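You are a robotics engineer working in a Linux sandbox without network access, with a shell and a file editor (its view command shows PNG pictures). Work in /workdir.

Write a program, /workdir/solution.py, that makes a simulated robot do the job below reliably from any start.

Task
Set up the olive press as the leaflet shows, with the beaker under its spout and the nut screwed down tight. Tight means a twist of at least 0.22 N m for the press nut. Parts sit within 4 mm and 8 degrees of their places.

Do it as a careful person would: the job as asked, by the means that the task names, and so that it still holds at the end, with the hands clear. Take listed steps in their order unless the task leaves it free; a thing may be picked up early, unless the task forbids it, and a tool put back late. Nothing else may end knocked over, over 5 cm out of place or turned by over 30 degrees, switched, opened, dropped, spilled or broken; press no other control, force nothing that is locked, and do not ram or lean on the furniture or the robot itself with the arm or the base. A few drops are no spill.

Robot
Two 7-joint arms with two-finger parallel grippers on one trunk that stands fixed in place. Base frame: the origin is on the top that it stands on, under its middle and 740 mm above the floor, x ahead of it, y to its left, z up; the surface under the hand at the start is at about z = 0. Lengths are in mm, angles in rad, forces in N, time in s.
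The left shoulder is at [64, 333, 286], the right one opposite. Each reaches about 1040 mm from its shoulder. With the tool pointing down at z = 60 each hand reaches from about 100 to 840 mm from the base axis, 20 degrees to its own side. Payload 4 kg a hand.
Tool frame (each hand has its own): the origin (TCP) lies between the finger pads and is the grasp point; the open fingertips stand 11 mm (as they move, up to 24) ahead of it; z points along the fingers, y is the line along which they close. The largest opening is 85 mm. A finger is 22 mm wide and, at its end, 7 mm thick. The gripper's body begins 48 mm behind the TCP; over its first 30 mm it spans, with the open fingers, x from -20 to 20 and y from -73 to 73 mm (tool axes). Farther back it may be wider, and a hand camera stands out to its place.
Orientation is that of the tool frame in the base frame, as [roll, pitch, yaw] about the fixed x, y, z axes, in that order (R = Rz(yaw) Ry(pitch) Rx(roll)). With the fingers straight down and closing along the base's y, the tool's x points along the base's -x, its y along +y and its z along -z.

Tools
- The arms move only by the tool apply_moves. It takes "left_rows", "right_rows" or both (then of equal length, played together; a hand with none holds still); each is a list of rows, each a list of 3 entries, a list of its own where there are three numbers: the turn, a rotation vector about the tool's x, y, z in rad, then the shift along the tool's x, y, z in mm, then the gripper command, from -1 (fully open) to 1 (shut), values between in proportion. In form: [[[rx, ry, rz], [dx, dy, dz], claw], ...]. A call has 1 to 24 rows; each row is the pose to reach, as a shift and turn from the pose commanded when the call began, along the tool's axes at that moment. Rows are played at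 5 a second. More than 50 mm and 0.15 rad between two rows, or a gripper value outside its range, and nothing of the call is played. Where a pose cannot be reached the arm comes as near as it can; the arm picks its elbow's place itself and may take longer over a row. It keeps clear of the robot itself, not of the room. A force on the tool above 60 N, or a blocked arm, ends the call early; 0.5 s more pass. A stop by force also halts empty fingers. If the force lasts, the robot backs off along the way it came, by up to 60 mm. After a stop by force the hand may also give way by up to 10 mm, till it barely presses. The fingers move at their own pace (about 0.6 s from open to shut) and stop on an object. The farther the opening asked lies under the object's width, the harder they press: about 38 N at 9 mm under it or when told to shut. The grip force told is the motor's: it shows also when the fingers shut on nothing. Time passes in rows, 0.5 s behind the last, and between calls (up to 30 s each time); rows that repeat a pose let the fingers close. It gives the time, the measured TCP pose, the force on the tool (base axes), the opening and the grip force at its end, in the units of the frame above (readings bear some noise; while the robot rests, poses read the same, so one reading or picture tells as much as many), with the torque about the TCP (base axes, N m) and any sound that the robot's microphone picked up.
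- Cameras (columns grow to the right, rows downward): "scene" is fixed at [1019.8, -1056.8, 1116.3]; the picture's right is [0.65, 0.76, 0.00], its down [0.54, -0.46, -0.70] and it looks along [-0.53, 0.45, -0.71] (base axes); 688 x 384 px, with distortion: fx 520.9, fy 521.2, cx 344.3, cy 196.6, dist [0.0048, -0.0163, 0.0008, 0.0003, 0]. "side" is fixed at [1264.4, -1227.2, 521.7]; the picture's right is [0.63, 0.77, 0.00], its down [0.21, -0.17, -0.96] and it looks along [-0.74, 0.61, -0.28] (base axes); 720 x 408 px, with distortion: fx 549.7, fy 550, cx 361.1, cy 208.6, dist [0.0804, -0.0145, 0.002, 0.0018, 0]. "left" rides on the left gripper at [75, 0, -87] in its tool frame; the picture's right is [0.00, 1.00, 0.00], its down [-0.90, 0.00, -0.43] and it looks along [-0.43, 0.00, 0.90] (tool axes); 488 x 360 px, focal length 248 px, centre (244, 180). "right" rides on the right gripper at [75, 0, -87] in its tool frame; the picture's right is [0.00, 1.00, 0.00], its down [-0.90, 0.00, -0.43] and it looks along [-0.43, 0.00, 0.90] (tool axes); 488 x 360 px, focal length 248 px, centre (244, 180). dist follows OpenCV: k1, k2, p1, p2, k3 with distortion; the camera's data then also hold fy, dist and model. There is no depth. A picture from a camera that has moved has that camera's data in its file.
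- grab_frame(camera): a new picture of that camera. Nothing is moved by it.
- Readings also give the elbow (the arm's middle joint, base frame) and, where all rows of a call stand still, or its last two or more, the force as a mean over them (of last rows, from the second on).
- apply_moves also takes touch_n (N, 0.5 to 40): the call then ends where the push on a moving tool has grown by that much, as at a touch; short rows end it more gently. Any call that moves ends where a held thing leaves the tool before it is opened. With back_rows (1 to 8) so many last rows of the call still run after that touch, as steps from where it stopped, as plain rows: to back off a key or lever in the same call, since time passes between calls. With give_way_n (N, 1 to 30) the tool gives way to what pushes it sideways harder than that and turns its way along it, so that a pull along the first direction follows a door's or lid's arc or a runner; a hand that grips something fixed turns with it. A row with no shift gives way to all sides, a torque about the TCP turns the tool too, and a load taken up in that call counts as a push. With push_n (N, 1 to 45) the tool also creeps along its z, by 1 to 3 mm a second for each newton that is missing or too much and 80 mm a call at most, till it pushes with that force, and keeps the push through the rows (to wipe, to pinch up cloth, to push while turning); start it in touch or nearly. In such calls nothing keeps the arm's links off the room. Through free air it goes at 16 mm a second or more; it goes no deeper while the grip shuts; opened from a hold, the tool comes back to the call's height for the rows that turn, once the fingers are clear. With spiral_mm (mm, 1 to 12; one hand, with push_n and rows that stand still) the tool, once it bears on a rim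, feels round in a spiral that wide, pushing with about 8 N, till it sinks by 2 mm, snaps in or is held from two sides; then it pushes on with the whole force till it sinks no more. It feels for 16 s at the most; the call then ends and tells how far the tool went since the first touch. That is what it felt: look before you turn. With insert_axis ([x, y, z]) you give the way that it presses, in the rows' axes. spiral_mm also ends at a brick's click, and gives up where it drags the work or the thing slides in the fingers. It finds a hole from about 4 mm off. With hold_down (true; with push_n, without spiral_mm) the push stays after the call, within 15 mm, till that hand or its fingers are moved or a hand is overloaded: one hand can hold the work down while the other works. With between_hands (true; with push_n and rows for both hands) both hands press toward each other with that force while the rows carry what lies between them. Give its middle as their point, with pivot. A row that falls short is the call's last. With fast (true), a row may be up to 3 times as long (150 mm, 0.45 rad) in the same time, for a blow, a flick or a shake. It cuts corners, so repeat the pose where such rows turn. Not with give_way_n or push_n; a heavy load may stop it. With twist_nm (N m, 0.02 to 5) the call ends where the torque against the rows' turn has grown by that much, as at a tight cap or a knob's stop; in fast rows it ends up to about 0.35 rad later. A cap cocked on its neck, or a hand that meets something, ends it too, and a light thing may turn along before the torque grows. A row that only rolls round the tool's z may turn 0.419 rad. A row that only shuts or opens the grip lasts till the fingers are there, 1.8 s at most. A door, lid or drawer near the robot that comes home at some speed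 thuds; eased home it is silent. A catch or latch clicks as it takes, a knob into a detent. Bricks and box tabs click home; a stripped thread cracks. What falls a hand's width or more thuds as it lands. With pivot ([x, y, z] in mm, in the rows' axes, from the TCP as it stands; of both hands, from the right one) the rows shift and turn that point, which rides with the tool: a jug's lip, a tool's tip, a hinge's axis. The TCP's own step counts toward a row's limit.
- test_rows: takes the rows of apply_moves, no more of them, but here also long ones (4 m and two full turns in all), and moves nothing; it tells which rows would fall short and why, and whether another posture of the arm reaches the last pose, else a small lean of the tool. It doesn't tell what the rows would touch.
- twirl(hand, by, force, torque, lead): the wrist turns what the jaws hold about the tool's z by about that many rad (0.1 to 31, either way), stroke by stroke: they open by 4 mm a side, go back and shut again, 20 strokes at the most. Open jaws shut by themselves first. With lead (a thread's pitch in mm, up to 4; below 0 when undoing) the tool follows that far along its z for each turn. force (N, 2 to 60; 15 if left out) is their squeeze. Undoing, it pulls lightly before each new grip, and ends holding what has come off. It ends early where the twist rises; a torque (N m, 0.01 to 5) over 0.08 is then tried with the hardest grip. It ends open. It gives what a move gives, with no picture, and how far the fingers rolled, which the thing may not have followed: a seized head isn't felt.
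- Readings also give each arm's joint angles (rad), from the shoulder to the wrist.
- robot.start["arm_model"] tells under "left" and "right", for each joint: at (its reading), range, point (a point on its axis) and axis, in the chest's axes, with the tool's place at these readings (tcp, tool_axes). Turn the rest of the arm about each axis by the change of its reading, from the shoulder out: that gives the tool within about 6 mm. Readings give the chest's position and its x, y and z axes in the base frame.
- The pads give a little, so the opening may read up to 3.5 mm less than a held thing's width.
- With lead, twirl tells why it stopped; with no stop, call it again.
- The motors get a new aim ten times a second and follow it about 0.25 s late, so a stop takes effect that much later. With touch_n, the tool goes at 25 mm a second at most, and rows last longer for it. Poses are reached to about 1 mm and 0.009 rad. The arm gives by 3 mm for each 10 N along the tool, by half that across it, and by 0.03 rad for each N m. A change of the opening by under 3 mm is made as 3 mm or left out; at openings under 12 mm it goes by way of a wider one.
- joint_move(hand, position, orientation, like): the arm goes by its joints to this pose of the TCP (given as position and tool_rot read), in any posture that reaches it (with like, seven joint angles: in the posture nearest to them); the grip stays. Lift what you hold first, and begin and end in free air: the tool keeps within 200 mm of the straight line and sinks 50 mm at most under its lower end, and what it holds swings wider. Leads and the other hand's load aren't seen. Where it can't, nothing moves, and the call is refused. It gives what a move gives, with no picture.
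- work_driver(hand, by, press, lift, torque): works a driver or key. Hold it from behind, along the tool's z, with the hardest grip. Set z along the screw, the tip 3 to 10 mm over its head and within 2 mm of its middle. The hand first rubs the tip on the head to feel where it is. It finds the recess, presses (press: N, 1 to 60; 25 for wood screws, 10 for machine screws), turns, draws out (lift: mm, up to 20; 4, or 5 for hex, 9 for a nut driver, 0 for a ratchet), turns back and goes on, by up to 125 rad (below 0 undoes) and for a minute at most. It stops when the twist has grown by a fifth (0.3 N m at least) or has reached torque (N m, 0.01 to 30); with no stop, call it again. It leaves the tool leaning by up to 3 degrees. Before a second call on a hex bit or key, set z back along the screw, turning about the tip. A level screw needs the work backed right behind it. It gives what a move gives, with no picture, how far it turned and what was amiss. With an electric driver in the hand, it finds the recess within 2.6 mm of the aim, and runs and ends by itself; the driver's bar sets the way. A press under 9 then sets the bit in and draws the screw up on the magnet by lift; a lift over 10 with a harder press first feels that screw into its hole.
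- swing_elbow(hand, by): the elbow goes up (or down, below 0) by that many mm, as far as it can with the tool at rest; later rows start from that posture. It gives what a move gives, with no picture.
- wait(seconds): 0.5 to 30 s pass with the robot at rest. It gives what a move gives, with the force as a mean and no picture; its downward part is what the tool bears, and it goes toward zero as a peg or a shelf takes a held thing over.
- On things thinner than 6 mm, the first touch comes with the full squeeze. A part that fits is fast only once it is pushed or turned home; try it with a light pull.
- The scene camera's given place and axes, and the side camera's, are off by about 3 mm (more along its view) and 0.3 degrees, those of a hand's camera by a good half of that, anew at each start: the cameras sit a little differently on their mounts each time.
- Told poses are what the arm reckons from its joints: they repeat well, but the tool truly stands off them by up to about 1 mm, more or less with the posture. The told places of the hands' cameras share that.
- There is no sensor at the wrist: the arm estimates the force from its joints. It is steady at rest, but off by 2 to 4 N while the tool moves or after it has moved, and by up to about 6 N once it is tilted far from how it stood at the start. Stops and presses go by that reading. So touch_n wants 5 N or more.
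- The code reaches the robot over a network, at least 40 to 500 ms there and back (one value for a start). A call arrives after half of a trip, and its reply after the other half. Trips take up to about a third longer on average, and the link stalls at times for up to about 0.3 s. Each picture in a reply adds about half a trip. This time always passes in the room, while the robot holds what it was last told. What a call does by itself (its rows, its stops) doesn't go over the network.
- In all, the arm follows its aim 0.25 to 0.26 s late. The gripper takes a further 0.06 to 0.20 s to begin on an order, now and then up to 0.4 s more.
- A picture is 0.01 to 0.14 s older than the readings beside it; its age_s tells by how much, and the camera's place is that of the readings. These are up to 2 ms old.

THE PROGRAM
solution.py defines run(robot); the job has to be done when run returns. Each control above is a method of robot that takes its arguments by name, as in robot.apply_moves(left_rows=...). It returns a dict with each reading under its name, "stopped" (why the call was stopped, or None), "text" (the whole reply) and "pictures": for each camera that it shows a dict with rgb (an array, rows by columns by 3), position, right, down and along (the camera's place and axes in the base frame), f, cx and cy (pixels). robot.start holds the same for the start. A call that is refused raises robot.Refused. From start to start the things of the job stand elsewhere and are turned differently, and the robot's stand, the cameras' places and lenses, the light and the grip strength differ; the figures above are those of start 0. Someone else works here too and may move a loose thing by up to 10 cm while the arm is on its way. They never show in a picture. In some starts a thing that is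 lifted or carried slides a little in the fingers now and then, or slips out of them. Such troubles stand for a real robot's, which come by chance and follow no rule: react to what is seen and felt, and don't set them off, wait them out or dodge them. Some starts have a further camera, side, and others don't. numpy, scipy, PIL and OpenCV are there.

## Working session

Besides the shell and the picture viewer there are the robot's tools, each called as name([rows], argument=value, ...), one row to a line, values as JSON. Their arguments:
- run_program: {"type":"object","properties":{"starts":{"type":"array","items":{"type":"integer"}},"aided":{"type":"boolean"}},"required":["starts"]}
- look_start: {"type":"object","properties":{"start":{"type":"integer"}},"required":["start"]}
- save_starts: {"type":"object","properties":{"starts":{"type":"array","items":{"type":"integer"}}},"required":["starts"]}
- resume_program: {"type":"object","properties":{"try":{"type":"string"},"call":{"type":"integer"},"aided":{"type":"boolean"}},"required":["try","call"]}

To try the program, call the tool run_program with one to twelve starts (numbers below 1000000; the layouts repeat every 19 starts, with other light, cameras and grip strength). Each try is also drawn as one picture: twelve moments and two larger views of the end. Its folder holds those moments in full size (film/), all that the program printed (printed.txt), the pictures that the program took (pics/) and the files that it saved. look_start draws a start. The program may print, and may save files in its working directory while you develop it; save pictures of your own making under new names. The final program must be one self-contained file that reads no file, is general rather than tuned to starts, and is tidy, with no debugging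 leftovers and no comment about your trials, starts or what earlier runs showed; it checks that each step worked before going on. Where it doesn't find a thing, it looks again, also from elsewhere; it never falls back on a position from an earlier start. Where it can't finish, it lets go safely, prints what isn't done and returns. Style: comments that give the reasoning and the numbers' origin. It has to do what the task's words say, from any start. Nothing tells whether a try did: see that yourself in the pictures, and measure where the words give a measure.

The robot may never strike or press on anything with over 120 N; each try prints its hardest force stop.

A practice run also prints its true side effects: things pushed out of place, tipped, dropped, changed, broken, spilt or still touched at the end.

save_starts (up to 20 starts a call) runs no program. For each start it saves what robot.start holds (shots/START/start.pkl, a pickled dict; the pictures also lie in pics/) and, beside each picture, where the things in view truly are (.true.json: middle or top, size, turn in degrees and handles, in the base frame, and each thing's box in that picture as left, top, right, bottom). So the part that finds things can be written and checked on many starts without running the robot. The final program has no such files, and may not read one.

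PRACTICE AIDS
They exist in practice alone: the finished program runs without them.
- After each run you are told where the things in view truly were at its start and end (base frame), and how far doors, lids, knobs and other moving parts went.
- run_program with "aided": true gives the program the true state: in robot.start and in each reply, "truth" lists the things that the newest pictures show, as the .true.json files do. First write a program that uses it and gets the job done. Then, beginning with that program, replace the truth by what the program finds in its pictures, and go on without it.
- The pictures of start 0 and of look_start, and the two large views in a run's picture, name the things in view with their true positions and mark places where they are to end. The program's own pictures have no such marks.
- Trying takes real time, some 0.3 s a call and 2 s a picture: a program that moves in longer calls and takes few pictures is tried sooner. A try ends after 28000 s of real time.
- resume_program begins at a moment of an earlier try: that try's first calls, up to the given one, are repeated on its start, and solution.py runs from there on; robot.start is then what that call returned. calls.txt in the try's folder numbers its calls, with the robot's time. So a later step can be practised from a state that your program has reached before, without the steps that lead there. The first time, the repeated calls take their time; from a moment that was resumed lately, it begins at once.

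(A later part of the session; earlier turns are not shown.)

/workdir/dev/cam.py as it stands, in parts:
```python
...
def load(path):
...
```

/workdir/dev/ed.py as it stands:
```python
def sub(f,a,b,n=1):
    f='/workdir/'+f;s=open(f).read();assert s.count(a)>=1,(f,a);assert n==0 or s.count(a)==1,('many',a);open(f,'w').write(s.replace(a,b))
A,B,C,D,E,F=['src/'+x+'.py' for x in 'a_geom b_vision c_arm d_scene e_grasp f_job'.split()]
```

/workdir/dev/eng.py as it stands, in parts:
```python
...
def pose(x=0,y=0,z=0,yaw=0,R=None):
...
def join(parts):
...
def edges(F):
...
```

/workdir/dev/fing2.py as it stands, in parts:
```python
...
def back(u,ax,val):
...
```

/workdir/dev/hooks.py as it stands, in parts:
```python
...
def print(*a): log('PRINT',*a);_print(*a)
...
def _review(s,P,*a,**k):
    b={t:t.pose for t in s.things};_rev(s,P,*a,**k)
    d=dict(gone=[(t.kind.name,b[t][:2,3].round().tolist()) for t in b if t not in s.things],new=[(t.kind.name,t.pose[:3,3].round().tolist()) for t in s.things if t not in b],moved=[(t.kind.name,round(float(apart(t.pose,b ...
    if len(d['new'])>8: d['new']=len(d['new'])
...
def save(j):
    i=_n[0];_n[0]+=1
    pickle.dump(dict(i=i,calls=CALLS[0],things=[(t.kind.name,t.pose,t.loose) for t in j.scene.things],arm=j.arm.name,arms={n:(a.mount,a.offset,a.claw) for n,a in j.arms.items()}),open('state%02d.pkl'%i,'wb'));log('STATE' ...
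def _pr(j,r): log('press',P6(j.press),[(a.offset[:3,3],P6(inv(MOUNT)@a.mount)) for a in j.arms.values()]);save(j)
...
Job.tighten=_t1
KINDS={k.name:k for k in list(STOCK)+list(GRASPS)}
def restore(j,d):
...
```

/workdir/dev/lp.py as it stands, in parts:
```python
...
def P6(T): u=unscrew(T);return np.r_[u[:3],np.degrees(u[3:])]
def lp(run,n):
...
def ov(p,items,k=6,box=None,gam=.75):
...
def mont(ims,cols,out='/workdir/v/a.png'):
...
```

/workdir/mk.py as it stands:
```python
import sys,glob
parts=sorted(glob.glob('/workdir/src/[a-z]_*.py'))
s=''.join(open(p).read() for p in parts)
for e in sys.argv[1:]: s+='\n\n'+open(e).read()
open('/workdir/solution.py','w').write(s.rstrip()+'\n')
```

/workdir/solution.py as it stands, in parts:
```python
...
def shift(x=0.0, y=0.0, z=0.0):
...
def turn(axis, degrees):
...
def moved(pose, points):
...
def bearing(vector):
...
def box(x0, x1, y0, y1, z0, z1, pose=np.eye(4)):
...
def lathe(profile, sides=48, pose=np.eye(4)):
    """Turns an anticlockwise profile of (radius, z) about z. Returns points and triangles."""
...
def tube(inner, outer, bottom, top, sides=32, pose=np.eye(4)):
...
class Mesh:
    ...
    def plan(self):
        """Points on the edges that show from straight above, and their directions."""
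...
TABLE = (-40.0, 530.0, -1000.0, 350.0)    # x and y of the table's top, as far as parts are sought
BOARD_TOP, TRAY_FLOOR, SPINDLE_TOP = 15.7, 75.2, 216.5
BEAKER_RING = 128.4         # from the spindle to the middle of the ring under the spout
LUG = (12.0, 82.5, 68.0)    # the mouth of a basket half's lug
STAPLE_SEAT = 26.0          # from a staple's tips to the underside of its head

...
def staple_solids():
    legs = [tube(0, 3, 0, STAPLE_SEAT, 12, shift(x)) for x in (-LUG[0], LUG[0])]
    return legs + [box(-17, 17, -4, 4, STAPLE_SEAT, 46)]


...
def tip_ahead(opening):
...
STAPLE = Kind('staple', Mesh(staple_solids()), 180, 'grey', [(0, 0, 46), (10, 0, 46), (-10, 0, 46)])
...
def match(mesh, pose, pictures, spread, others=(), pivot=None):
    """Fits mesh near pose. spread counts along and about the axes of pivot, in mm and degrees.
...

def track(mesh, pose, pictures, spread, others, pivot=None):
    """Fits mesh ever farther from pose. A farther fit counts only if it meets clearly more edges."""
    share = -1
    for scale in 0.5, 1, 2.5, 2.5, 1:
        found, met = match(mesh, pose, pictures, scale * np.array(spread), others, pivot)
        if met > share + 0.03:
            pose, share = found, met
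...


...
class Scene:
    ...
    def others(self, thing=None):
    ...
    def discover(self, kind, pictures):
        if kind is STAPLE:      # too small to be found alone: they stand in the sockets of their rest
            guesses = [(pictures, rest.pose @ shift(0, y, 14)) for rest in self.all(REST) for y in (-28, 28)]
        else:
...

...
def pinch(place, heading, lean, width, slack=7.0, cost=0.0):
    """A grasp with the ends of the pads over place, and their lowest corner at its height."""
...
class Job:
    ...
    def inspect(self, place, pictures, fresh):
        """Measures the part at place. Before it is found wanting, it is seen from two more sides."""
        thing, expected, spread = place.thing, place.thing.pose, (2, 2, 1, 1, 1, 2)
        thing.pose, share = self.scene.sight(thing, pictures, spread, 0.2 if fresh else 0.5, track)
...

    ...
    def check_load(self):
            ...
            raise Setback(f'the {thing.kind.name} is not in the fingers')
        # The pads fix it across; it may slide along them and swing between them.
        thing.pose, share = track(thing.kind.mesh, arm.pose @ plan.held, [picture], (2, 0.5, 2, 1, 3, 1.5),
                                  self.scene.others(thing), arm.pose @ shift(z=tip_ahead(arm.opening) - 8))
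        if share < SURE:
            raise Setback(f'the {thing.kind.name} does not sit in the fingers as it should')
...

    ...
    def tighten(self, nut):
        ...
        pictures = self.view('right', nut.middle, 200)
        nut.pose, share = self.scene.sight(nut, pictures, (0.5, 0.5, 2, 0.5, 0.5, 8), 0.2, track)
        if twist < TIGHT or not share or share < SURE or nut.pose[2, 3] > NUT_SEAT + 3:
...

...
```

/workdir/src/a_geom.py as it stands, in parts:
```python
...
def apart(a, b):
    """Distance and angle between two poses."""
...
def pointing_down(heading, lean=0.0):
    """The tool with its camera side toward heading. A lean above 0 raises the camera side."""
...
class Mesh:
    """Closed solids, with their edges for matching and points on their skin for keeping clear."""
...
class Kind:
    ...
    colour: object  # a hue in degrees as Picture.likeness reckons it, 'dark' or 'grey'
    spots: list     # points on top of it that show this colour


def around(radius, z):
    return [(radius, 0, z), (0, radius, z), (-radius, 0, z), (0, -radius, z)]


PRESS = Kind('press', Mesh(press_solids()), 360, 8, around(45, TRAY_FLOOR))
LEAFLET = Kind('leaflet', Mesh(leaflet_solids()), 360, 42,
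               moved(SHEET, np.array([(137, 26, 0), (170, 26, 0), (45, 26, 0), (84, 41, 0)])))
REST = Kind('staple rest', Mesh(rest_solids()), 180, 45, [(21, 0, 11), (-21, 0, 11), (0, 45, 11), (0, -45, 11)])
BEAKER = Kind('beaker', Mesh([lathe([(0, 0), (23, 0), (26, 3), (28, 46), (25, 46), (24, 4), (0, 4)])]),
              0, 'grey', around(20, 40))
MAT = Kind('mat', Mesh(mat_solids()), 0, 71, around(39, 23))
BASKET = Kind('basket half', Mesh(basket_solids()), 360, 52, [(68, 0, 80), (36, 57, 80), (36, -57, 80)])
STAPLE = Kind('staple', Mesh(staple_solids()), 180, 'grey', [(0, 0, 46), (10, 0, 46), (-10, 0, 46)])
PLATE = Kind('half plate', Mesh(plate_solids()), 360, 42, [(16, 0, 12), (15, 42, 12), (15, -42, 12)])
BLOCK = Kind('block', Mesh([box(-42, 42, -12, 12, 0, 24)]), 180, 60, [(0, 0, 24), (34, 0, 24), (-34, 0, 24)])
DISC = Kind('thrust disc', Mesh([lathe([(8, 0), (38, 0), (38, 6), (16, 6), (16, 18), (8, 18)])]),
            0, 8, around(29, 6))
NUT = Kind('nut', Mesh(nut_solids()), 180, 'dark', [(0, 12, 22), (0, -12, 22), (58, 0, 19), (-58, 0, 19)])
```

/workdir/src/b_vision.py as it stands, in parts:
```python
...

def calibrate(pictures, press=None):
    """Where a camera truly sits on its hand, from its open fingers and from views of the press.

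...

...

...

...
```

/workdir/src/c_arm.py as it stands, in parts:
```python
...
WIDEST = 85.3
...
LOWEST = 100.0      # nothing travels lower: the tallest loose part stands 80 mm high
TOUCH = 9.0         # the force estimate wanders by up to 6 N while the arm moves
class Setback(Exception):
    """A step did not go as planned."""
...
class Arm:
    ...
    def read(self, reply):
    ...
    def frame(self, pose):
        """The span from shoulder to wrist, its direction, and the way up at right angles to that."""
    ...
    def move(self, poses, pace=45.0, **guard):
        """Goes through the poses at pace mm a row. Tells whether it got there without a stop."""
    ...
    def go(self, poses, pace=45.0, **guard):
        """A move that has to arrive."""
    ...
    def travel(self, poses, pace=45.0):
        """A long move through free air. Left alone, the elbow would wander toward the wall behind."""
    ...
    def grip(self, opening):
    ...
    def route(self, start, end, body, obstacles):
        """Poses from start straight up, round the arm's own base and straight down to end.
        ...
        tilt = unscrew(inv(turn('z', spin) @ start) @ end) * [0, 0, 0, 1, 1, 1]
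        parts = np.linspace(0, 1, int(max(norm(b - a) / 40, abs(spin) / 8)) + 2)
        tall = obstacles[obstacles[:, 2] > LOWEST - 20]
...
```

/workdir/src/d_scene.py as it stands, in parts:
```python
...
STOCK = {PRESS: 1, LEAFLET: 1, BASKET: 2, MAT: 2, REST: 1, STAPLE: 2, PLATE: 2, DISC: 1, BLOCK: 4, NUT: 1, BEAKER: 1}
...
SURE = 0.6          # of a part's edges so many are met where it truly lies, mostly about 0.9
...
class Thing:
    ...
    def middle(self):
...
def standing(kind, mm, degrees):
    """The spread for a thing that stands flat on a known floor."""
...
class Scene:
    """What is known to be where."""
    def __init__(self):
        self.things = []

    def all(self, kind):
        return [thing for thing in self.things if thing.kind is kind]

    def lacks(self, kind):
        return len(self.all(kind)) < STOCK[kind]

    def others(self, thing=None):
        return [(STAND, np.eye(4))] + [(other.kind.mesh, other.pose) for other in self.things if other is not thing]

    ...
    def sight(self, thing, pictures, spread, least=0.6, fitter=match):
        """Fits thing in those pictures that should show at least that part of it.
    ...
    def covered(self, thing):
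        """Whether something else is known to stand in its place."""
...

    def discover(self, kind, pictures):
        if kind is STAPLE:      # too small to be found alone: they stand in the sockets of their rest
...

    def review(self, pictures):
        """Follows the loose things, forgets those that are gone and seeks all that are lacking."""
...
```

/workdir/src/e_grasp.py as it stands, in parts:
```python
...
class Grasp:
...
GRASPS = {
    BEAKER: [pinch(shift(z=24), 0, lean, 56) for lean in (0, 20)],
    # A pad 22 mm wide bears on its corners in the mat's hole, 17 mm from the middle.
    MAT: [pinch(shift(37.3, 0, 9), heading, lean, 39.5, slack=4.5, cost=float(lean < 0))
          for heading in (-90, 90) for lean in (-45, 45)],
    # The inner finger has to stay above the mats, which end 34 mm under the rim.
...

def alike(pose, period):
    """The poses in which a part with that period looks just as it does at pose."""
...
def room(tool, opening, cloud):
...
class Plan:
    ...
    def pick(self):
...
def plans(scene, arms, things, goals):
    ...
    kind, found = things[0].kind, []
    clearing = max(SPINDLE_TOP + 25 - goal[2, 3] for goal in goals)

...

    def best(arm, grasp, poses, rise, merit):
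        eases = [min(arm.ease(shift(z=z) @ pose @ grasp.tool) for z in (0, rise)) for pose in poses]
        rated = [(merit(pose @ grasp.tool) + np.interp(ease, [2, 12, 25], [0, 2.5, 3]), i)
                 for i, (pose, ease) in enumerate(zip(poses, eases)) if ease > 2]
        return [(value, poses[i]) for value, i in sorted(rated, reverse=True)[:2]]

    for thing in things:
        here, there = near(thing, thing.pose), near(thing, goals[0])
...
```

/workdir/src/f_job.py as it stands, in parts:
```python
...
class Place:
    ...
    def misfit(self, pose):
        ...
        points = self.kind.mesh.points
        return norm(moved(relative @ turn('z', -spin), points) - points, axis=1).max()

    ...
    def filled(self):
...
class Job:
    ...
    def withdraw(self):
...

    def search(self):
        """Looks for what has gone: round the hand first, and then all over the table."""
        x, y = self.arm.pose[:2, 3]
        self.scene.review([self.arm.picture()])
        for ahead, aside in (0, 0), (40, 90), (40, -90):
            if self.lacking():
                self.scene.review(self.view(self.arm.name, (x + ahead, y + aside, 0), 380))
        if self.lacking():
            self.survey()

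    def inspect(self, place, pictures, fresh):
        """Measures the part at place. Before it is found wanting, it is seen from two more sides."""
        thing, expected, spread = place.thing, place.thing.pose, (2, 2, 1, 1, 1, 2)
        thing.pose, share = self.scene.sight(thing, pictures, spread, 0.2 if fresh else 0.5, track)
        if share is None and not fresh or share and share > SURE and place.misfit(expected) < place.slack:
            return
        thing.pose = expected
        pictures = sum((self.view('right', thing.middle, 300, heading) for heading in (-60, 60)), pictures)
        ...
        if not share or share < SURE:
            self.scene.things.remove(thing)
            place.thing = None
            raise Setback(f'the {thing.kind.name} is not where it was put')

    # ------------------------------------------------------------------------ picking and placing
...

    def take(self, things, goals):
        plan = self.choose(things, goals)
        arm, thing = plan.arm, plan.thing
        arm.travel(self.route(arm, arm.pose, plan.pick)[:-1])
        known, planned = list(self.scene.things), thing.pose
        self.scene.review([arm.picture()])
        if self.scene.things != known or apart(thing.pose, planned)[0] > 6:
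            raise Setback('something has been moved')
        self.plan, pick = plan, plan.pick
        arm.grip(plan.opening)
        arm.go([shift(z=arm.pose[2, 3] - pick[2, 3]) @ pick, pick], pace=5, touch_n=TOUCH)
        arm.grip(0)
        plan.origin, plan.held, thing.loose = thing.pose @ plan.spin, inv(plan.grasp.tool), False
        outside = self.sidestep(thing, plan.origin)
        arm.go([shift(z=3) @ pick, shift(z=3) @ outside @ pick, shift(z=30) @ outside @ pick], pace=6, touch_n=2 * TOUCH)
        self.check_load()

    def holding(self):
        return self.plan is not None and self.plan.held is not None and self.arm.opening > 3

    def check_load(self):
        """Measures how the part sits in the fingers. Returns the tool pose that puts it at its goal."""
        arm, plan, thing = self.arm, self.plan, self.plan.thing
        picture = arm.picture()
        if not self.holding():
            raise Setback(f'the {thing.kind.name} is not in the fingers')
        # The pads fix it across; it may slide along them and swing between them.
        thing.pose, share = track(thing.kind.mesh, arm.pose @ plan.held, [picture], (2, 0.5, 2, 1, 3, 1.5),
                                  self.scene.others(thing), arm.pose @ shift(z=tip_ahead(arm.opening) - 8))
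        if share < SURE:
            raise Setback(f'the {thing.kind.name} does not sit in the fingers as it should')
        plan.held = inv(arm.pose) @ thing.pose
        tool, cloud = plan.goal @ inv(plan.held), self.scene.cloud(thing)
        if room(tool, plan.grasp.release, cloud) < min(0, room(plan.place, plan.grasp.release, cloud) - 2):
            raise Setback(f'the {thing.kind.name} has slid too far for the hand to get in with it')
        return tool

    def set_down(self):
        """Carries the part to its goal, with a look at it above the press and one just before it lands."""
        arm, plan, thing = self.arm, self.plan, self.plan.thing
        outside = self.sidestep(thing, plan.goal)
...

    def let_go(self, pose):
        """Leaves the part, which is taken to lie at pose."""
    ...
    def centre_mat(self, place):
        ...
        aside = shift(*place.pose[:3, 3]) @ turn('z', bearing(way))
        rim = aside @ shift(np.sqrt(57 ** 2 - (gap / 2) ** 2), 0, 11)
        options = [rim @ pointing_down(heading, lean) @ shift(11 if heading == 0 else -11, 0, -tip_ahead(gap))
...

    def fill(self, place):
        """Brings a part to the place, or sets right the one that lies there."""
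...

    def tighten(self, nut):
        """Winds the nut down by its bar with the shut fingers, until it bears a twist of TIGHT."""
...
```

View /workdir/v/a.png

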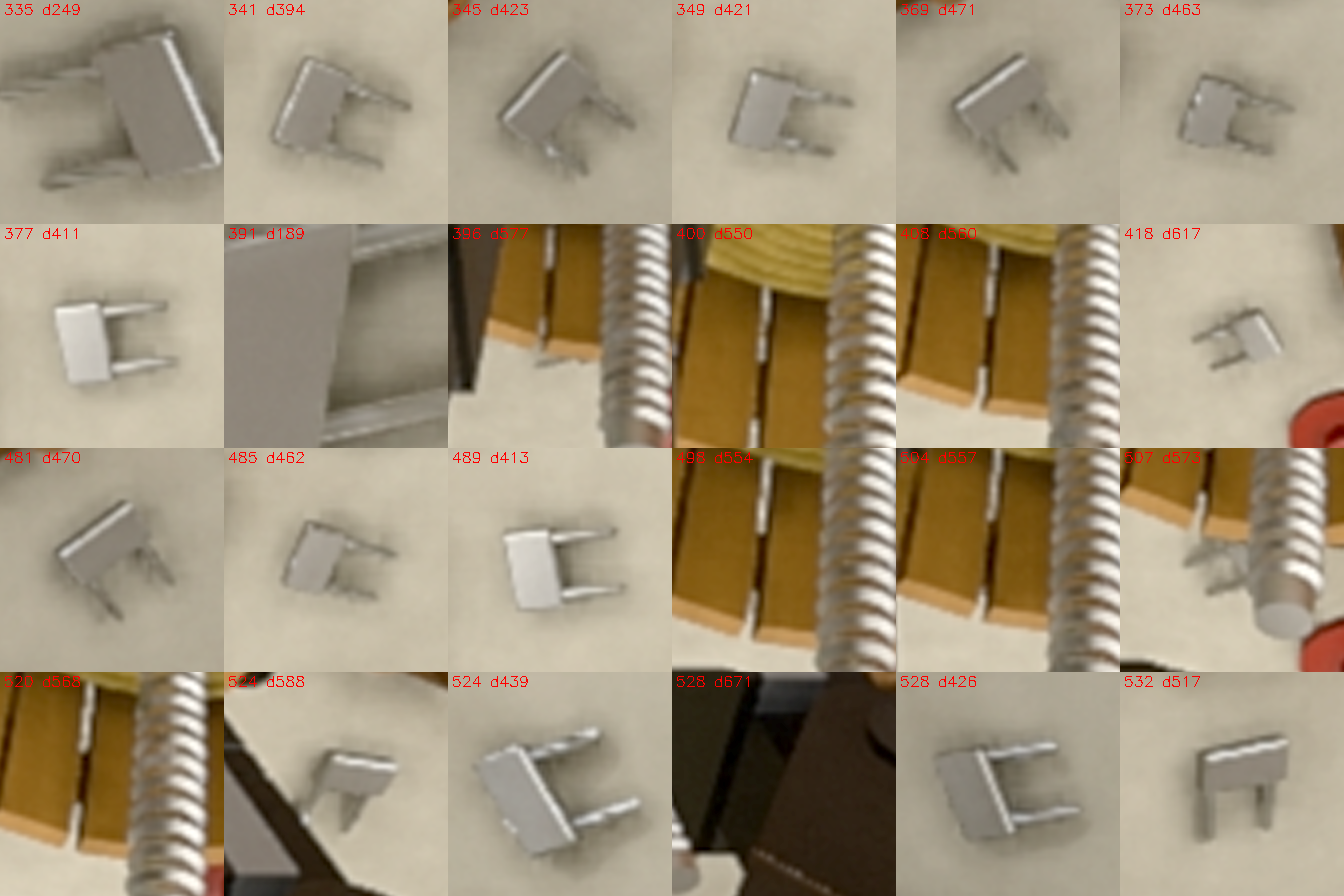

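```bash
cd /workdir; PYTHONPATH=dev python3 - <<'EOF'
from ed import *
sub(A,"BOARD_TOP, TRAY_FLOOR, SPINDLE_TOP = 15.7, 75.2, 216.5","BOARD_TOP, TRAY_FLOOR, SPINDLE_TOP = 15.3, 75.4, 216.5")
sub(A,"STAPLE_SEAT = 26.0          # from a staple's tips to the underside of its head","STAPLE_DEPTH = 26.0         # how far a staple's legs go into the lugs, or into the sockets of its rest")
sub(A,'''    legs = [tube(0, 3, 0, STAPLE_SEAT, 12, shift(x)) for x in (-LUG[0], LUG[0])]
    return legs + [box(-17, 17, -4, 4, STAPLE_SEAT, 46)]
''','''    """Its head measures 34 x 8 x 18, but the rounded edges show a little inside that."""
    leg = [(0, 0), (0.8, 0), (2, 2.5), (2, 28.3), (0, 28.3)]
    return [lathe(leg, 12, shift(x)) for x in (-LUG[0], LUG[0])] + [box(-16.7, 16.7, -3.7, 3.7, 28.3, 45.7)]
''')
sub(F,"STAPLE_SEAT","STAPLE_DEPTH")
sub(D,"shift(0, y, 14)","shift(0, y, 40 - STAPLE_DEPTH)")
sub(B,'''def track(mesh, pose, pictures, spread, others, pivot=None):
    """Fits mesh ever farther from pose. A farther fit counts only if it meets clearly more edges."""
    share = -1
    for scale in 0.5, 1, 2.5, 2.5, 1:
        found, met = match(mesh, pose, pictures, scale * np.array(spread), others, pivot)
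''','''def track(mesh, pose, pictures, spreads, others, pivot=None):
    """Fits mesh with a narrow spread, then with a wide one, which counts only if it meets clearly more edges."""
    share, (narrow, wide) = -1, spreads
    for spread in narrow, wide, wide, wide, narrow:
        found, met = match(mesh, pose, pictures, spread, others, pivot)
''')
sub(F,'''        # The pads fix it across; it may slide along them and swing between them.
        thing.pose, share = track(thing.kind.mesh, arm.pose @ plan.held, [picture], (2, 0.5, 2, 1, 3, 1.5),
                                  self.scene.others(thing), arm.pose @ shift(z=tip_ahead(arm.opening) - 8))
''','''        # One picture tells distance poorly, so the fit is left only the ways in which a part can
        # move in the fingers: it may sink, and it may swing about the line between the pads.
        pads = shift(*moved(arm.pose, np.array([0, 0, tip_ahead(arm.opening) - 8]))) @ turn('z', bearing(arm.pose[:, 1]))
        thing.pose, share = track(thing.kind.mesh, arm.pose @ plan.held, [picture],
                                  [(0.4, 0.4, 0.5, 1, 0.7, 0.7), (0.6, 0.3, 4, 6, 2, 3)], self.scene.others(thing), pads)
''')
sub(F,"place.thing.pose, (2, 2, 1, 1, 1, 2)","place.thing.pose, [(1, 1, 0.4, 0.4, 0.4, 1), (5, 5, 2.5, 2.5, 2.5, 5)]")
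sub(F,"(0.5, 0.5, 2, 0.5, 0.5, 8), 0.2, track)","[(0.5, 0.5, 0.5, 0.5, 0.5, 4), (0.5, 0.5, 5, 1, 1, 12)], 0.2, track)")
EOF
python3 mk.py; cat > dev/t_st.py <<'EOF'
from lp import *
import solution
def held(p,kind,H):
    pads=shift(*moved(p.tool,np.array([0,0,tip_ahead(34)-8])))@turn('z',bearing(p.tool[:,1]))
    T,sh=track(kind.mesh,p.tool@H,[p],[(0.4,0.4,0.5,1,0.7,0.7),(0.6,0.3,4,6,2,3)],[],pads);return inv(p.tool)@T,sh
ims=[]
for run,ns,lean,y in [('017_start41',(315,320),0,-3),('017_start41',(391,396,400),-15,3),('017_start43',(329,332),-15,-3)]:
  g=pinch(shift(0,y,32),90,lean,34)
  for e in ((0,0),(3,0),(0,5),(-4,-5)):
    p=lp(run,ns[0]);H=inv(g.tool)@shift(0,0,38+e[0])@turn('x',e[1])@shift(z=-38);out=[]
    for n in ns:
        p=lp(run,n);H,sh=held(p,STAPLE,H);d=g.tool@H;out.append('%s %.0f %.2f'%(d[:3,3],P6(d)[3],sh))
        if e==(0,0): ims.append(ov(p,[(STAPLE.mesh,p.tool@H)],3,(200,150,290,250)))
    print(run,e,' | '.join(out))
mont(ims,4)
EOF
cd dev; OMP_NUM_THREADS=1 python3 t_st.py
```

```text
017_start41 (0, 0) [-0.3  0.2 -0.5] 0 0.91 | [-0.1  0.3 -0.3] 0 0.92
017_start41 (3, 0) [-0.8  0.4 -0.3] 0 0.94 | [-0.3  0.5  0.1] 0 0.94
017_start41 (0, 5) [-0.  -0.  -1.4] 1 0.94 | [ 0.  -0.  -1.2] 1 0.92
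017_start41 (-4, -5) [-0.  -0.  -1.2] 0 0.94 | [ 0.   0.  -1.1] 1 0.91
017_start41 (0, 0) [-0.1  0.   0.7] 0 0.74 | [-0.6  4.9  2. ] 7 0.80 | [-0.   5.1  1.8] 7 0.89
017_start41 (3, 0) [-0.1  0.5  1.7] -0 0.83 | [-0.2  0.1  1.3] -1 0.77 | [-0.   0.3  1.3] -1 0.82
017_start41 (0, 5) [0.1 3.1 1.2] 5 0.82 | [-0.3  3.7  1.4] 6 0.80 | [0.3 4.1 1.3] 6 0.89
017_start41 (-4, -5) [0.  0.7 1.8] -0 0.83 | [-0.1  0.2  1.5] -1 0.78 | [0.  0.4 1.5] -1 0.84
017_start43 (0, 0) [-0.4  3.1  0.6] 4 0.91 | [-0.6  2.9  0.5] 4 0.88
017_start43 (3, 0) [-0.4  2.9  0.8] 3 0.90 | [-0.6  2.9  0.7] 3 0.88
017_start43 (0, 5) [0.1 3.  0.2] 4 0.91 | [-0.1  2.8  0.3] 4 0.87
017_start43 (-4, -5) [0.2 3.2 1.2] 3 0.91 | [0.1 3.2 1.2] 3 0.86
```

```bash
cd /workdir; PYTHONPATH=dev python3 - <<'EOF'
from ed import *
s=open('/workdir/'+B).read();i=s.index('def track(');j=s.index('def calibrate(')
s=s[:i]+'''def track(mesh, pose, pictures, spreads, others, pivot=None):
    """Fits mesh with a narrow spread, then with a wide one, which counts only if it meets clearly more edges."""
    narrow, wide = spreads
    near = match(mesh, pose, pictures, narrow, others, pivot)
    far = near[0], 0
    for spread in wide, wide, wide, narrow:
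        far = max(far, match(mesh, far[0], pictures, spread, others, pivot), key=lambda result: result[1])
    return far if far[1] > near[1] + 0.06 else near


'''+s[j:]
open('/workdir/'+B,'w').write(s)

# kinds that have fallen over
sub(A,'''    spots: list     # points on top of it that show this colour
''','''    spots: list     # points on top of it that show this colour
    whole: object = None    # for a part that has fallen over: its kind when upright,
    rest: object = None     # and the pose of that in this one's frame

    def __post_init__(self):
        if self.whole is None:
            self.whole, self.rest = self, np.eye(4)

    def fallen(self, tilt, spin, spots, period=360):
        """The part spun about its own z and then tipped toward +x. spots are in the part's frame."""
        rest = turn('y', tilt) @ turn('z', spin)
        rest = shift(z=-moved(rest, self.mesh.points)[:, 2].min()) @ rest
        return Kind(self.name, Mesh([(moved(rest, self.mesh.points), self.mesh.faces)]), period, self.colour,
                    moved(rest, np.array(spots, float)), self, rest)
''')
open('/workdir/'+A,'a').write('''# The other ways in which a part that has slipped from the fingers can come to rest.
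FALLEN = [
    BEAKER.fallen(87.3, 0, [(-27, 0, 25), (-26.3, 0, 10), (-27.7, 0, 40)]),
    BASKET.fallen(90, 0, [(64, 0, 40), (50, 40, 40), (50, -40, 40)]),
    BASKET.fallen(90, 180, [(71.5, 0, 38), (56, 45, 38), (56, -45, 38)]),
    STAPLE.fallen(90, 90, [(0, 3.7, 37), (10, 3.7, 37), (-10, 3.7, 37)]),
    *(PLATE.fallen(161, spin, [(30, 0, 0), (15, 42, 0), (15, -42, 0)]) for spin in (-90, 90)),
    BLOCK.fallen(90, 0, [(-42, 0, 12), (-42, 7, 12), (-42, -7, 12)], 90),
    DISC.fallen(180, 0, around(24, 0), 0),
    NUT.fallen(180, 0, [(0, 12, 0), (0, -12, 0), (58, 0, 6), (-58, 0, 6)], 180),
    *(NUT.fallen(90, spin, [(0, 17, 11), (30, 4, 13), (-30, 4, 13)]) for spin in (81, 99))]

''')
s=open('/workdir/'+A).read().replace("(-58, 0, 19)])\n\n# The other","(-58, 0, 19)])\n\n# The other");open('/workdir/'+A,'w').write(s)

sub(C,"parts = np.linspace(0, 1, int(max(norm(b - a) / 40, abs(spin) / 8)) + 2)","parts = np.linspace(0, 1, int(max(norm(b - a) / 40, abs(spin) / 8, np.degrees(norm(tilt)) / 8)) + 2)")

sub(D,'''        self.things = []

    def all(self, kind):
        return [thing for thing in self.things if thing.kind is kind]
''','''        self.things = []
        self.dropped = set()    # the kinds of which one may lie any way up

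    def all(self, kind):
        return [thing for thing in self.things if thing.kind.whole is kind]

    def lose(self, thing):
        self.things.remove(thing)
        self.dropped.add(thing.kind.whole)
''')
s=open('/workdir/'+D).read();i=s.index('    def discover(');j=s.index('    def review(')
s=s[:i]+'''    def discover(self, whole, pictures):
        kinds = [whole] + [kind for kind in FALLEN if kind.whole is whole and whole in self.dropped]
        least, found = 0.35 if whole is LEAFLET else 0.6, []
        for kind in kinds:
            if kind is STAPLE:      # too small to be found alone: they stand in the sockets of their rest
                guesses = [(pictures, rest.pose @ shift(0, y, 40 - STAPLE_DEPTH)) for rest in self.all(REST) for y in (-28, 28)]
            else:
                guesses = [([picture], pose) for picture in pictures for pose in picture.guesses(kind, 0, STOCK[whole] + 2)]
            for first, pose in guesses:
                thing = Thing(kind, pose, loose=kind not in (PRESS, LEAFLET))
                if self.covered(thing) or any(other.kind is kind and share > SURE and apart(pose, other.pose)[0] < 4
                                              for share, other in found):
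                    continue
                thing.pose, share = self.sight(thing, first, standing(kind, 2, 3), least)
                if share and share > 0.45:
                    thing.pose, share = self.sight(thing, pictures, standing(kind, 1, 1), least)
                    found.append((share or 0, thing))
        for share, thing in sorted(found, key=lambda entry: -entry[0]):
            if share > SURE and self.lacks(whole) and not self.covered(thing):
                self.things.append(thing)

'''+s[j:]
open('/workdir/'+D,'w').write(s)

sub(E,'''def alike(''','''def askew(kind, place, width, leans, slack=5.0):
    """Grasps of a fallen part across place (in the upright part's frame), from those of the leans that come from above."""
    tools = [kind.rest @ place @ pointing_down(heading, side * lean) @ shift(z=11 - tip_ahead(width))
             for heading in (0, 180) for side in (-1, 1) for lean in leans]
    return [Grasp(tool, width, slack, 1 + tool[2, 2]) for tool in tools if tool[2, 2] < -0.3]


def rescue_grasps(kind):
    """Where it can be, a fallen part is pinched along the line about which it has to be turned back."""
    lying = turn('z', -bearing(kind.rest[1]) + 90)      # its y is that line
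    if kind.whole is BASKET:
        return [grasp for stave in (-3, 3) for z in (62, 70)
                for grasp in askew(kind, turn('z', 19.4 * stave + 90) @ shift(0, -67.7, z), 7.5, (20, 35, 50))]
    if kind.whole is STAPLE:    # the pads' corners just clear the table
        return [grasp for lean in (30, 45, 60) for grasp in askew(kind, lying @ shift(-12, 0, 39), 34, [lean])]
    if kind.whole is NUT and abs(kind.rest[2, 2]) < 0.5:
        return askew(kind, shift(0, 3, 11) @ turn('z', 90) @ turn('y', 90) @ turn('z', 90), 22, (0, 20))
    place, width, leans = {BEAKER: (shift(z=24), 55, (35, 45, 55)), PLATE: (shift(31.4, 0, 6), 59, (100, 115, 130)),
                           BLOCK: (shift(-25, 0, 12), 24, (35, 45, 55)), DISC: (shift(z=2), 76, (120, 130)),
                           NUT: (shift(z=6), 34, (120, 130))}[kind.whole]
    return askew(kind, place @ lying, width, leans, min(5, (WIDEST - width) / 2))


GRASPS.update((kind, rescue_grasps(kind)) for kind in FALLEN)


def alike(''')
sub(E,'''    def best(arm, grasp, poses, rise, merit):
        eases = [min(arm.ease(shift(z=z) @ pose @ grasp.tool) for z in (0, rise)) for pose in poses]
        rated = [(merit(pose @ grasp.tool) + np.interp(ease, [2, 12, 25], [0, 2.5, 3]), i)
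                 for i, (pose, ease) in enumerate(zip(poses, eases)) if ease > 2]
        return [(value, poses[i]) for value, i in sorted(rated, reverse=True)[:2]]
''','''    def best(arm, grasp, poses, rise, merit):
        eases = [min(arm.ease(shift(z=z) @ pose @ grasp.tool) for z in (0, rise)) for pose in poses]
        rated = [(merit(pose @ grasp.tool), np.interp(ease, [2, 12, 25], [0, 2.5, 3]), pose)
                 for pose, ease in zip(poses, eases) if ease > 2]
        # The hand's boxes are a little larger than the hand, and a loose neighbour gives way.
        return sorted([(a + b, pose) for a, b, pose in rated if a > -3], key=lambda entry: -entry[0])[:2]
''')
sub(E,"max(SPINDLE_TOP + 25 - goal[2, 3] for goal in goals)","SPINDLE_TOP + 25 - goals[0][2, 3] if goals[0][2, 3] > 50 else LOWEST")

s=open('/workdir/'+F).read()
i=s.index('    def take(self');j=s.index('    def let_go(')
s=s[:i]+'''    def take(self, things, goals):
        plan = self.choose(things, goals)
        arm, thing = plan.arm, plan.thing
        arm.travel(self.route(arm, arm.pose, plan.pick)[:-1])
        planned, space = thing.pose, room(plan.pick, plan.opening, self.scene.cloud(thing))
        self.scene.review([arm.picture()])
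        if (thing not in self.scene.things or apart(thing.pose, planned)[0] > 6
                or room(plan.pick, plan.opening, self.scene.cloud(thing)) < min(space - 3, 1)):
            raise Setback(f'the {thing.kind.name} or something near it has been moved')
        self.plan, pick = plan, plan.pick
        arm.grip(plan.opening)
        arm.go([shift(z=arm.pose[2, 3] - pick[2, 3]) @ pick, pick], pace=5, touch_n=TOUCH)
        arm.grip(0)
        plan.origin, plan.held, thing.loose = thing.pose @ plan.spin, inv(plan.grasp.tool), False
        outside = self.sidestep(thing, plan.origin)
        arm.go([shift(z=3) @ pick, shift(z=3) @ outside @ pick, shift(z=30) @ outside @ pick], pace=6, touch_n=2 * TOUCH)
        self.check_load()

    def holding(self):
        return self.plan is not None and self.plan.held is not None and self.arm.opening > 3

    def check_load(self):
        """Measures how the part sits in the fingers. Returns the tool pose that puts it at its goal."""
        arm, plan, thing = self.arm, self.plan, self.plan.thing
        picture = arm.picture()
        if not self.holding():
            raise Setback(f'the {thing.kind.name} is not in the fingers')
        # One picture tells distance poorly, so the fit is left only the ways in which a part can move in
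        # the fingers: it may sink, and it may swing between the pads by as much as it hangs beside them.
        pads = shift(*moved(arm.pose, np.array([0, 0, tip_ahead(arm.opening) - 8]))) @ turn('z', bearing(arm.pose[:, 1]))
        thing.pose = arm.pose @ plan.held
        swing = 1 + norm(thing.middle[:2] - pads[:2, 3]) / 6
        thing.pose, share = track(thing.kind.mesh, thing.pose, [picture],
                                  [(0.4, 0.4, 0.5, 0.7, 0.7, 0.7), (0.6, 0.4, 4, swing, swing / 2, 3)],
                                  self.scene.others(thing), pads)
        if share < SURE:
            raise Setback(f'the {thing.kind.name} does not sit in the fingers as it should')
        plan.held = inv(arm.pose) @ thing.pose
        tool, cloud = plan.goal @ inv(plan.held), self.scene.cloud(thing)
        if room(tool, plan.grasp.release, cloud) < min(0, room(plan.place, plan.grasp.release, cloud) - 2):
            raise Setback(f'the {thing.kind.name} has slid too far for the hand to get in with it')
        return tool

    def set_down(self):
        """Brings the part to its goal, with a look at it high above that and one just before it lands."""
        arm, plan, thing = self.arm, self.plan, self.plan.thing
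        outside = self.sidestep(thing, plan.goal)
        arm.travel(self.route(arm, arm.pose, outside @ plan.goal @ inv(plan.held), thing, plan.held)[:-1], pace=30)
        # If it catches, it is tried to either side along the pads, where its place is the least sure.
        for aside in 0, 2.5, -2.5:
            aside = shift(*aside * np.cross(arm.pose[:3, 1], [0, 0, 1]))
            tool = aside @ self.check_load()
            if arm.move([shift(z=arm.pose[2, 3] - tool[2, 3]) @ outside @ tool, shift(z=4) @ outside @ tool, shift(z=4) @ tool],
                        pace=4, touch_n=TOUCH):
                tool = aside @ self.check_load()
                if arm.move([shift(z=3) @ tool], pace=2, touch_n=TOUCH):
                    arm.move([shift(z=-3) @ tool], pace=0.8, touch_n=TOUCH)
            if arm.pose[2, 3] < tool[2, 3] + 3.5 or not self.holding():
                return
            arm.go([shift(z=8) @ arm.pose], pace=4)
        raise Setback(f'the {thing.kind.name} catches on something')

'''+s[j:]
i=s.index('    def fill(self');j=s.index('    def tighten(')
s=s[:i]+'''    def stand_up(self, thing):
        """Turns a fallen part back on a free spot: all the way, or at least so far that it topples upright."""
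        kind, cloud = thing.kind, self.scene.cloud(thing)[::6, :2]
        spots = np.mgrid[240:440:20, -720:160:20].reshape(2, -1).T
        spot = spots[np.argmax(np.minimum(cdist(spots, cloud).min(1), 140) - norm(spots - thing.pose[:2, 3], axis=1) / 12)]
        tipped = np.degrees(np.arccos(kind.rest[2, 2]))
        for angle in np.arange(tipped, 0.58 * tipped, -12):
            pose = turn('y', -angle) @ shift(*-kind.mesh.points.mean(0))
            pose = shift(z=-moved(pose, kind.mesh.points)[:, 2].min()) @ pose
            goals = alike(shift(*spot), 30)
            if plans(self.scene, self.arms.values(), [thing], [goal @ pose for goal in goals]):
                break
        self.take([thing], [goal @ pose for goal in goals])
        self.set_down()
        self.let_go(self.plan.goal)
        self.scene.lose(thing)
        self.search()

    def fill(self, place):
        """Brings a part to the place, or sets right the one that lies there."""
        if place.thing:
            place.slack = min(place.slack + 0.4, 3.5)       # trying on is not worth the last millimetre
            if place.kind is MAT:
                return self.centre_mat(place)
        things = [place.thing] if place.thing else [thing for thing in self.scene.all(place.kind) if thing.loose]
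        if not things:
            raise Setback(f'no {place.kind.name} is in sight')
        things = [thing for thing in things if thing.kind is place.kind] or things[:1]
        kind = things[0].kind
        if kind is not place.kind and place.kind is not STAPLE:     # a staple cannot stand, so it goes straight in
            return self.stand_up(things[0])
        self.take(things, [goal @ inv(kind.rest) for goal in self.goals(place)])
        self.set_down()
        place.thing, pose = self.plan.thing, self.plan.goal @ kind.rest
        place.thing.kind = place.kind
        if place.kind is NUT and self.holding():    # a part of a turn under a light push starts it on the thread
            self.arm.move([self.arm.pose @ turn('z', angle) for angle in (75, 150)], push_n=6)
            pose = shift(*pose[:3, 3]) @ turn('z', bearing((self.arm.pose @ self.plan.held)[:, 0]))
        self.let_go(pose)

    def free_hand(self):
        """Leaves the hand open and above the parts, whatever it was at."""
        plan = self.plan
        if plan and (self.holding() or plan.held is None):
            self.misses[plan.arm, plan.grasp] += 1
        if self.holding():
            self.put_back()
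        elif plan and plan.held is not None:
            self.scene.lose(plan.thing)
        self.plan = None
        self.withdraw()

    def complete(self, places):
        """Works at the places of one step until all are seen to be filled."""
        for _ in range(6 + 2 * len(places)):
            place = next((place for place in places if not place.filled), None)
            if place is None:
                return
            try:
                self.fill(place)
                amiss = False
            except Setback as setback:
                print(f'Setback: {setback}.')
                self.free_hand()
                amiss = True
            for other in places:
                if other.thing not in self.scene.things:
                    other.thing = None
            pictures = [self.arm.picture()]
            for other in places:
                if other.thing and not self.inspect(other, pictures, other is place):
                    amiss = True
            if amiss:
                self.search(pictures)
        if not all(place.filled for place in places):
            raise Setback(f'the {places[0].kind.name} could not be brought to its place')

'''+s[j:]
open('/workdir/'+F,'w').write(s)
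sub(F,'''    def search(self):
        """Looks for what has gone: round the hand first, and then all over the table."""
        x, y = self.arm.pose[:2, 3]
        self.scene.review([self.arm.picture()])
        for ahead, aside in (0, 0), (40, 90), (40, -90):
            if self.lacking():
                self.scene.review(self.view(self.arm.name, (x + ahead, y + aside, 0), 380))
        if self.lacking():
            self.survey()
''','''    def search(self, x, y):
        """Looks for what has gone: round x, y first, and then all over the table."""
        self.scene.review(sum((self.view(self.arm.name, (x, y + aside, 0), 360) for aside in (-70, 70)), []))
        if self.lacking():
            self.survey()
''')
sub(F,"        self.scene.lose(thing)\n        self.search()","        self.scene.lose(thing)\n        self.search(*spot)")
sub(F,"self.search(pictures)","self.search(*pictures[0].tool[:2, 3])")
sub(F,'''"""Measures the part at place. Before it is found wanting, it is seen from two more sides."""''','''"""Measures the part at place, from two more sides if it seems amiss. Tells whether it is there."""''')
sub(F,'''place.misfit(expected) < place.slack:
            return
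''','''place.misfit(expected) < place.slack:
            return True
''')
sub(F,'''            self.scene.things.remove(thing)
            place.thing = None
            raise Setback(f'the {thing.kind.name} is not where it was put')
''','''            print(f'Setback: the {thing.kind.name} is not where it was put.')
            self.scene.lose(thing)
            place.thing = None
        return place.thing is not None
''')
sub(F,'''        return norm(moved(relative @ turn('z', -spin), points) - points, axis=1).max()''','''        # Heights are measured less well, and what a part lies on sees to them.
        return norm((moved(relative @ turn('z', -spin), points) - points) * [1, 1, 0.6], axis=1).max()''')
sub(F,"rim = aside @ shift(np.sqrt(57 ** 2 - (gap / 2) ** 2), 0, 11)","rim = aside @ shift(np.sqrt(57 ** 2 - (gap / 2) ** 2) - 1, 0, 11)     # the arm gives by that 1 mm")
sub('dev/hooks.py',"KINDS={k.name:k for k in list(STOCK)+list(GRASPS)}","KINDS={k.name:k for k in STOCK};KINDS.update({i:k for i,k in enumerate(FALLEN)})\ndef kn(k): return k.name if k.whole is k else FALLEN.index(k)")
sub('dev/hooks.py',"things=[(t.kind.name,t.pose,t.loose)","things=[(kn(t.kind),t.pose,t.loose)")
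sub('dev/hooks.py',"new=[(t.kind.name,","new=[(kn(t.kind),")
EOF
python3 mk.py; cd dev; OMP_NUM_THREADS=1 python3 t_st.py | cut -c1-150 | head -0; cat > t_fs.py <<'EOF'
from lp import *
import time
d=pickle.load(open('/workdir/runs/017_start41/state04.pkl','rb'));K={k.name:k for k in STOCK}
for ns in [(335,),(341,345),(349,),(354,358,362,369,373,377,381),(520,524),(528,532),(538,542,546,553,557,561,565)]:
    sc=Scene();sc.things=[Thing(K[n],T,l) for n,T,l in d['things'] if n!='staple'];sc.dropped={STAPLE}
    t=time.time();sc.discover(STAPLE,[lp('017_start41',n) for n in ns]);P=[lp('017_start41',n) for n in ns]
    print(ns,[(t.kind is STAPLE,t.middle.round(1),round(bearing(t.pose[:,0])),round(sc.sight(t,P,standing(t.kind,1,1))[1],2)) for t in sc.all(STAPLE)],'%.1fs'%(time.time()-t))
for k in FALLEN: print(k.name,len(GRASPS[k]),[(round(np.degrees(np.arcsin(g.tool[2,0]))),round(room(g.tool,g.opening,np.zeros((0,3)))/3)) for g in GRASPS[k]])
EOF
OMP_NUM_THREADS=1 python3 t_fs.py
```

```text
(335,) [(True, array([ 289.8, -516.2,   37.1]), 12, np.float64(0.83)), (False, array([ 203.9, -608.1,    3.7]), 22, np.float64(0.69))] 1.3s
(341, 345) [(True, array([ 287. , -517.5,   37.1]), 12, np.float64(0.93)), (False, array([ 205.5, -608.6,    3.7]), 24, np.float64(0.85))] 4.3s
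(349,) [(False, array([ 205.2, -607.2,    3.7]), 25, np.float64(0.95)), (True, array([ 285.4, -518. ,   37.1]), 12, np.float64(0.85))] 2.4s
(354, 358, 362, 369, 373, 377, 381) [(True, array([ 286.4, -517.5,   37. ]), 13, np.float64(0.88)), (False, array([ 206.8, -607.5,    3.8]), 25, np.float64(0.87))] 13.9s
(520, 524) [(False, array([131.4,  14.5,   3.7]), 143, np.float64(0.86))] 3.3s
(528, 532) [(False, array([132.2,  14.1,   3.8]), 142, np.float64(0.83)), (False, array([ 206.7, -610. ,    3.7]), 26, np.float64(0.76))] 4.3s
(538, 542, 546, 553, 557, 561, 565) [(False, array([132.8,  12.6,   3.8]), 145, np.float64(0.94)), (False, array([ 206.6, -607.7,    3.8]), 24, np.float64(0.88))] 14.6s
beaker 6 [(-52, 6), (-42, 7), (-32, 7), (52, 7), (42, 7), (32, 7)]
basket half 16 [(-44, 7), (-33, 7), (44, 7), (33, 7), (-44, 7), (-33, 7), (44, 7), (33, 7), (44, 7), (33, 7), (-44, 7), (-33, 7), (44, 7), (33, 7), (-44, 7), (-33, 7)]
basket half 16 [(44, 7), (33, 7), (-44, 2), (-33, 7), (44, 7), (33, 7), (-44, 2), (-33, 7), (-44, 2), (-33, 7), (44, 7), (33, 7), (-44, 2), (-33, 7), (44, 7), (33, 7)]
staple 6 [(60, -23), (-60, -45), (45, -23), (-45, -23), (30, -22), (-30, -22)]
half plate 8 [(61, 7), (46, 7), (31, 7), (-69, -33), (69, 7), (-61, -15), (-46, 7), (-31, 7)]
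half plate 8 [(61, 7), (46, 7), (31, 7), (-69, -33), (69, 7), (-61, -15), (-46, 7), (-31, 7)]
block 6 [(-55, 7), (-45, 7), (-35, 7), (55, 7), (45, 7), (35, 7)]
thrust disc 8 [(60, 3), (50, 3), (-60, -25), (-50, -3), (60, 3), (50, 3), (-60, -25), (-50, -3)]
nut 8 [(60, 2), (50, 1), (-60, -21), (-50, 1), (60, 2), (50, 1), (-60, -21), (-50, 1)]
nut 8 [(9, 7), (-11, 7), (9, 7), (29, 6), (-9, 7), (-29, 6), (-9, 7), (11, 7)]
nut 8 [(-9, 7), (-29, 6), (-9, 7), (11, 7), (9, 7), (-11, 7), (9, 7), (29, 6)]
```

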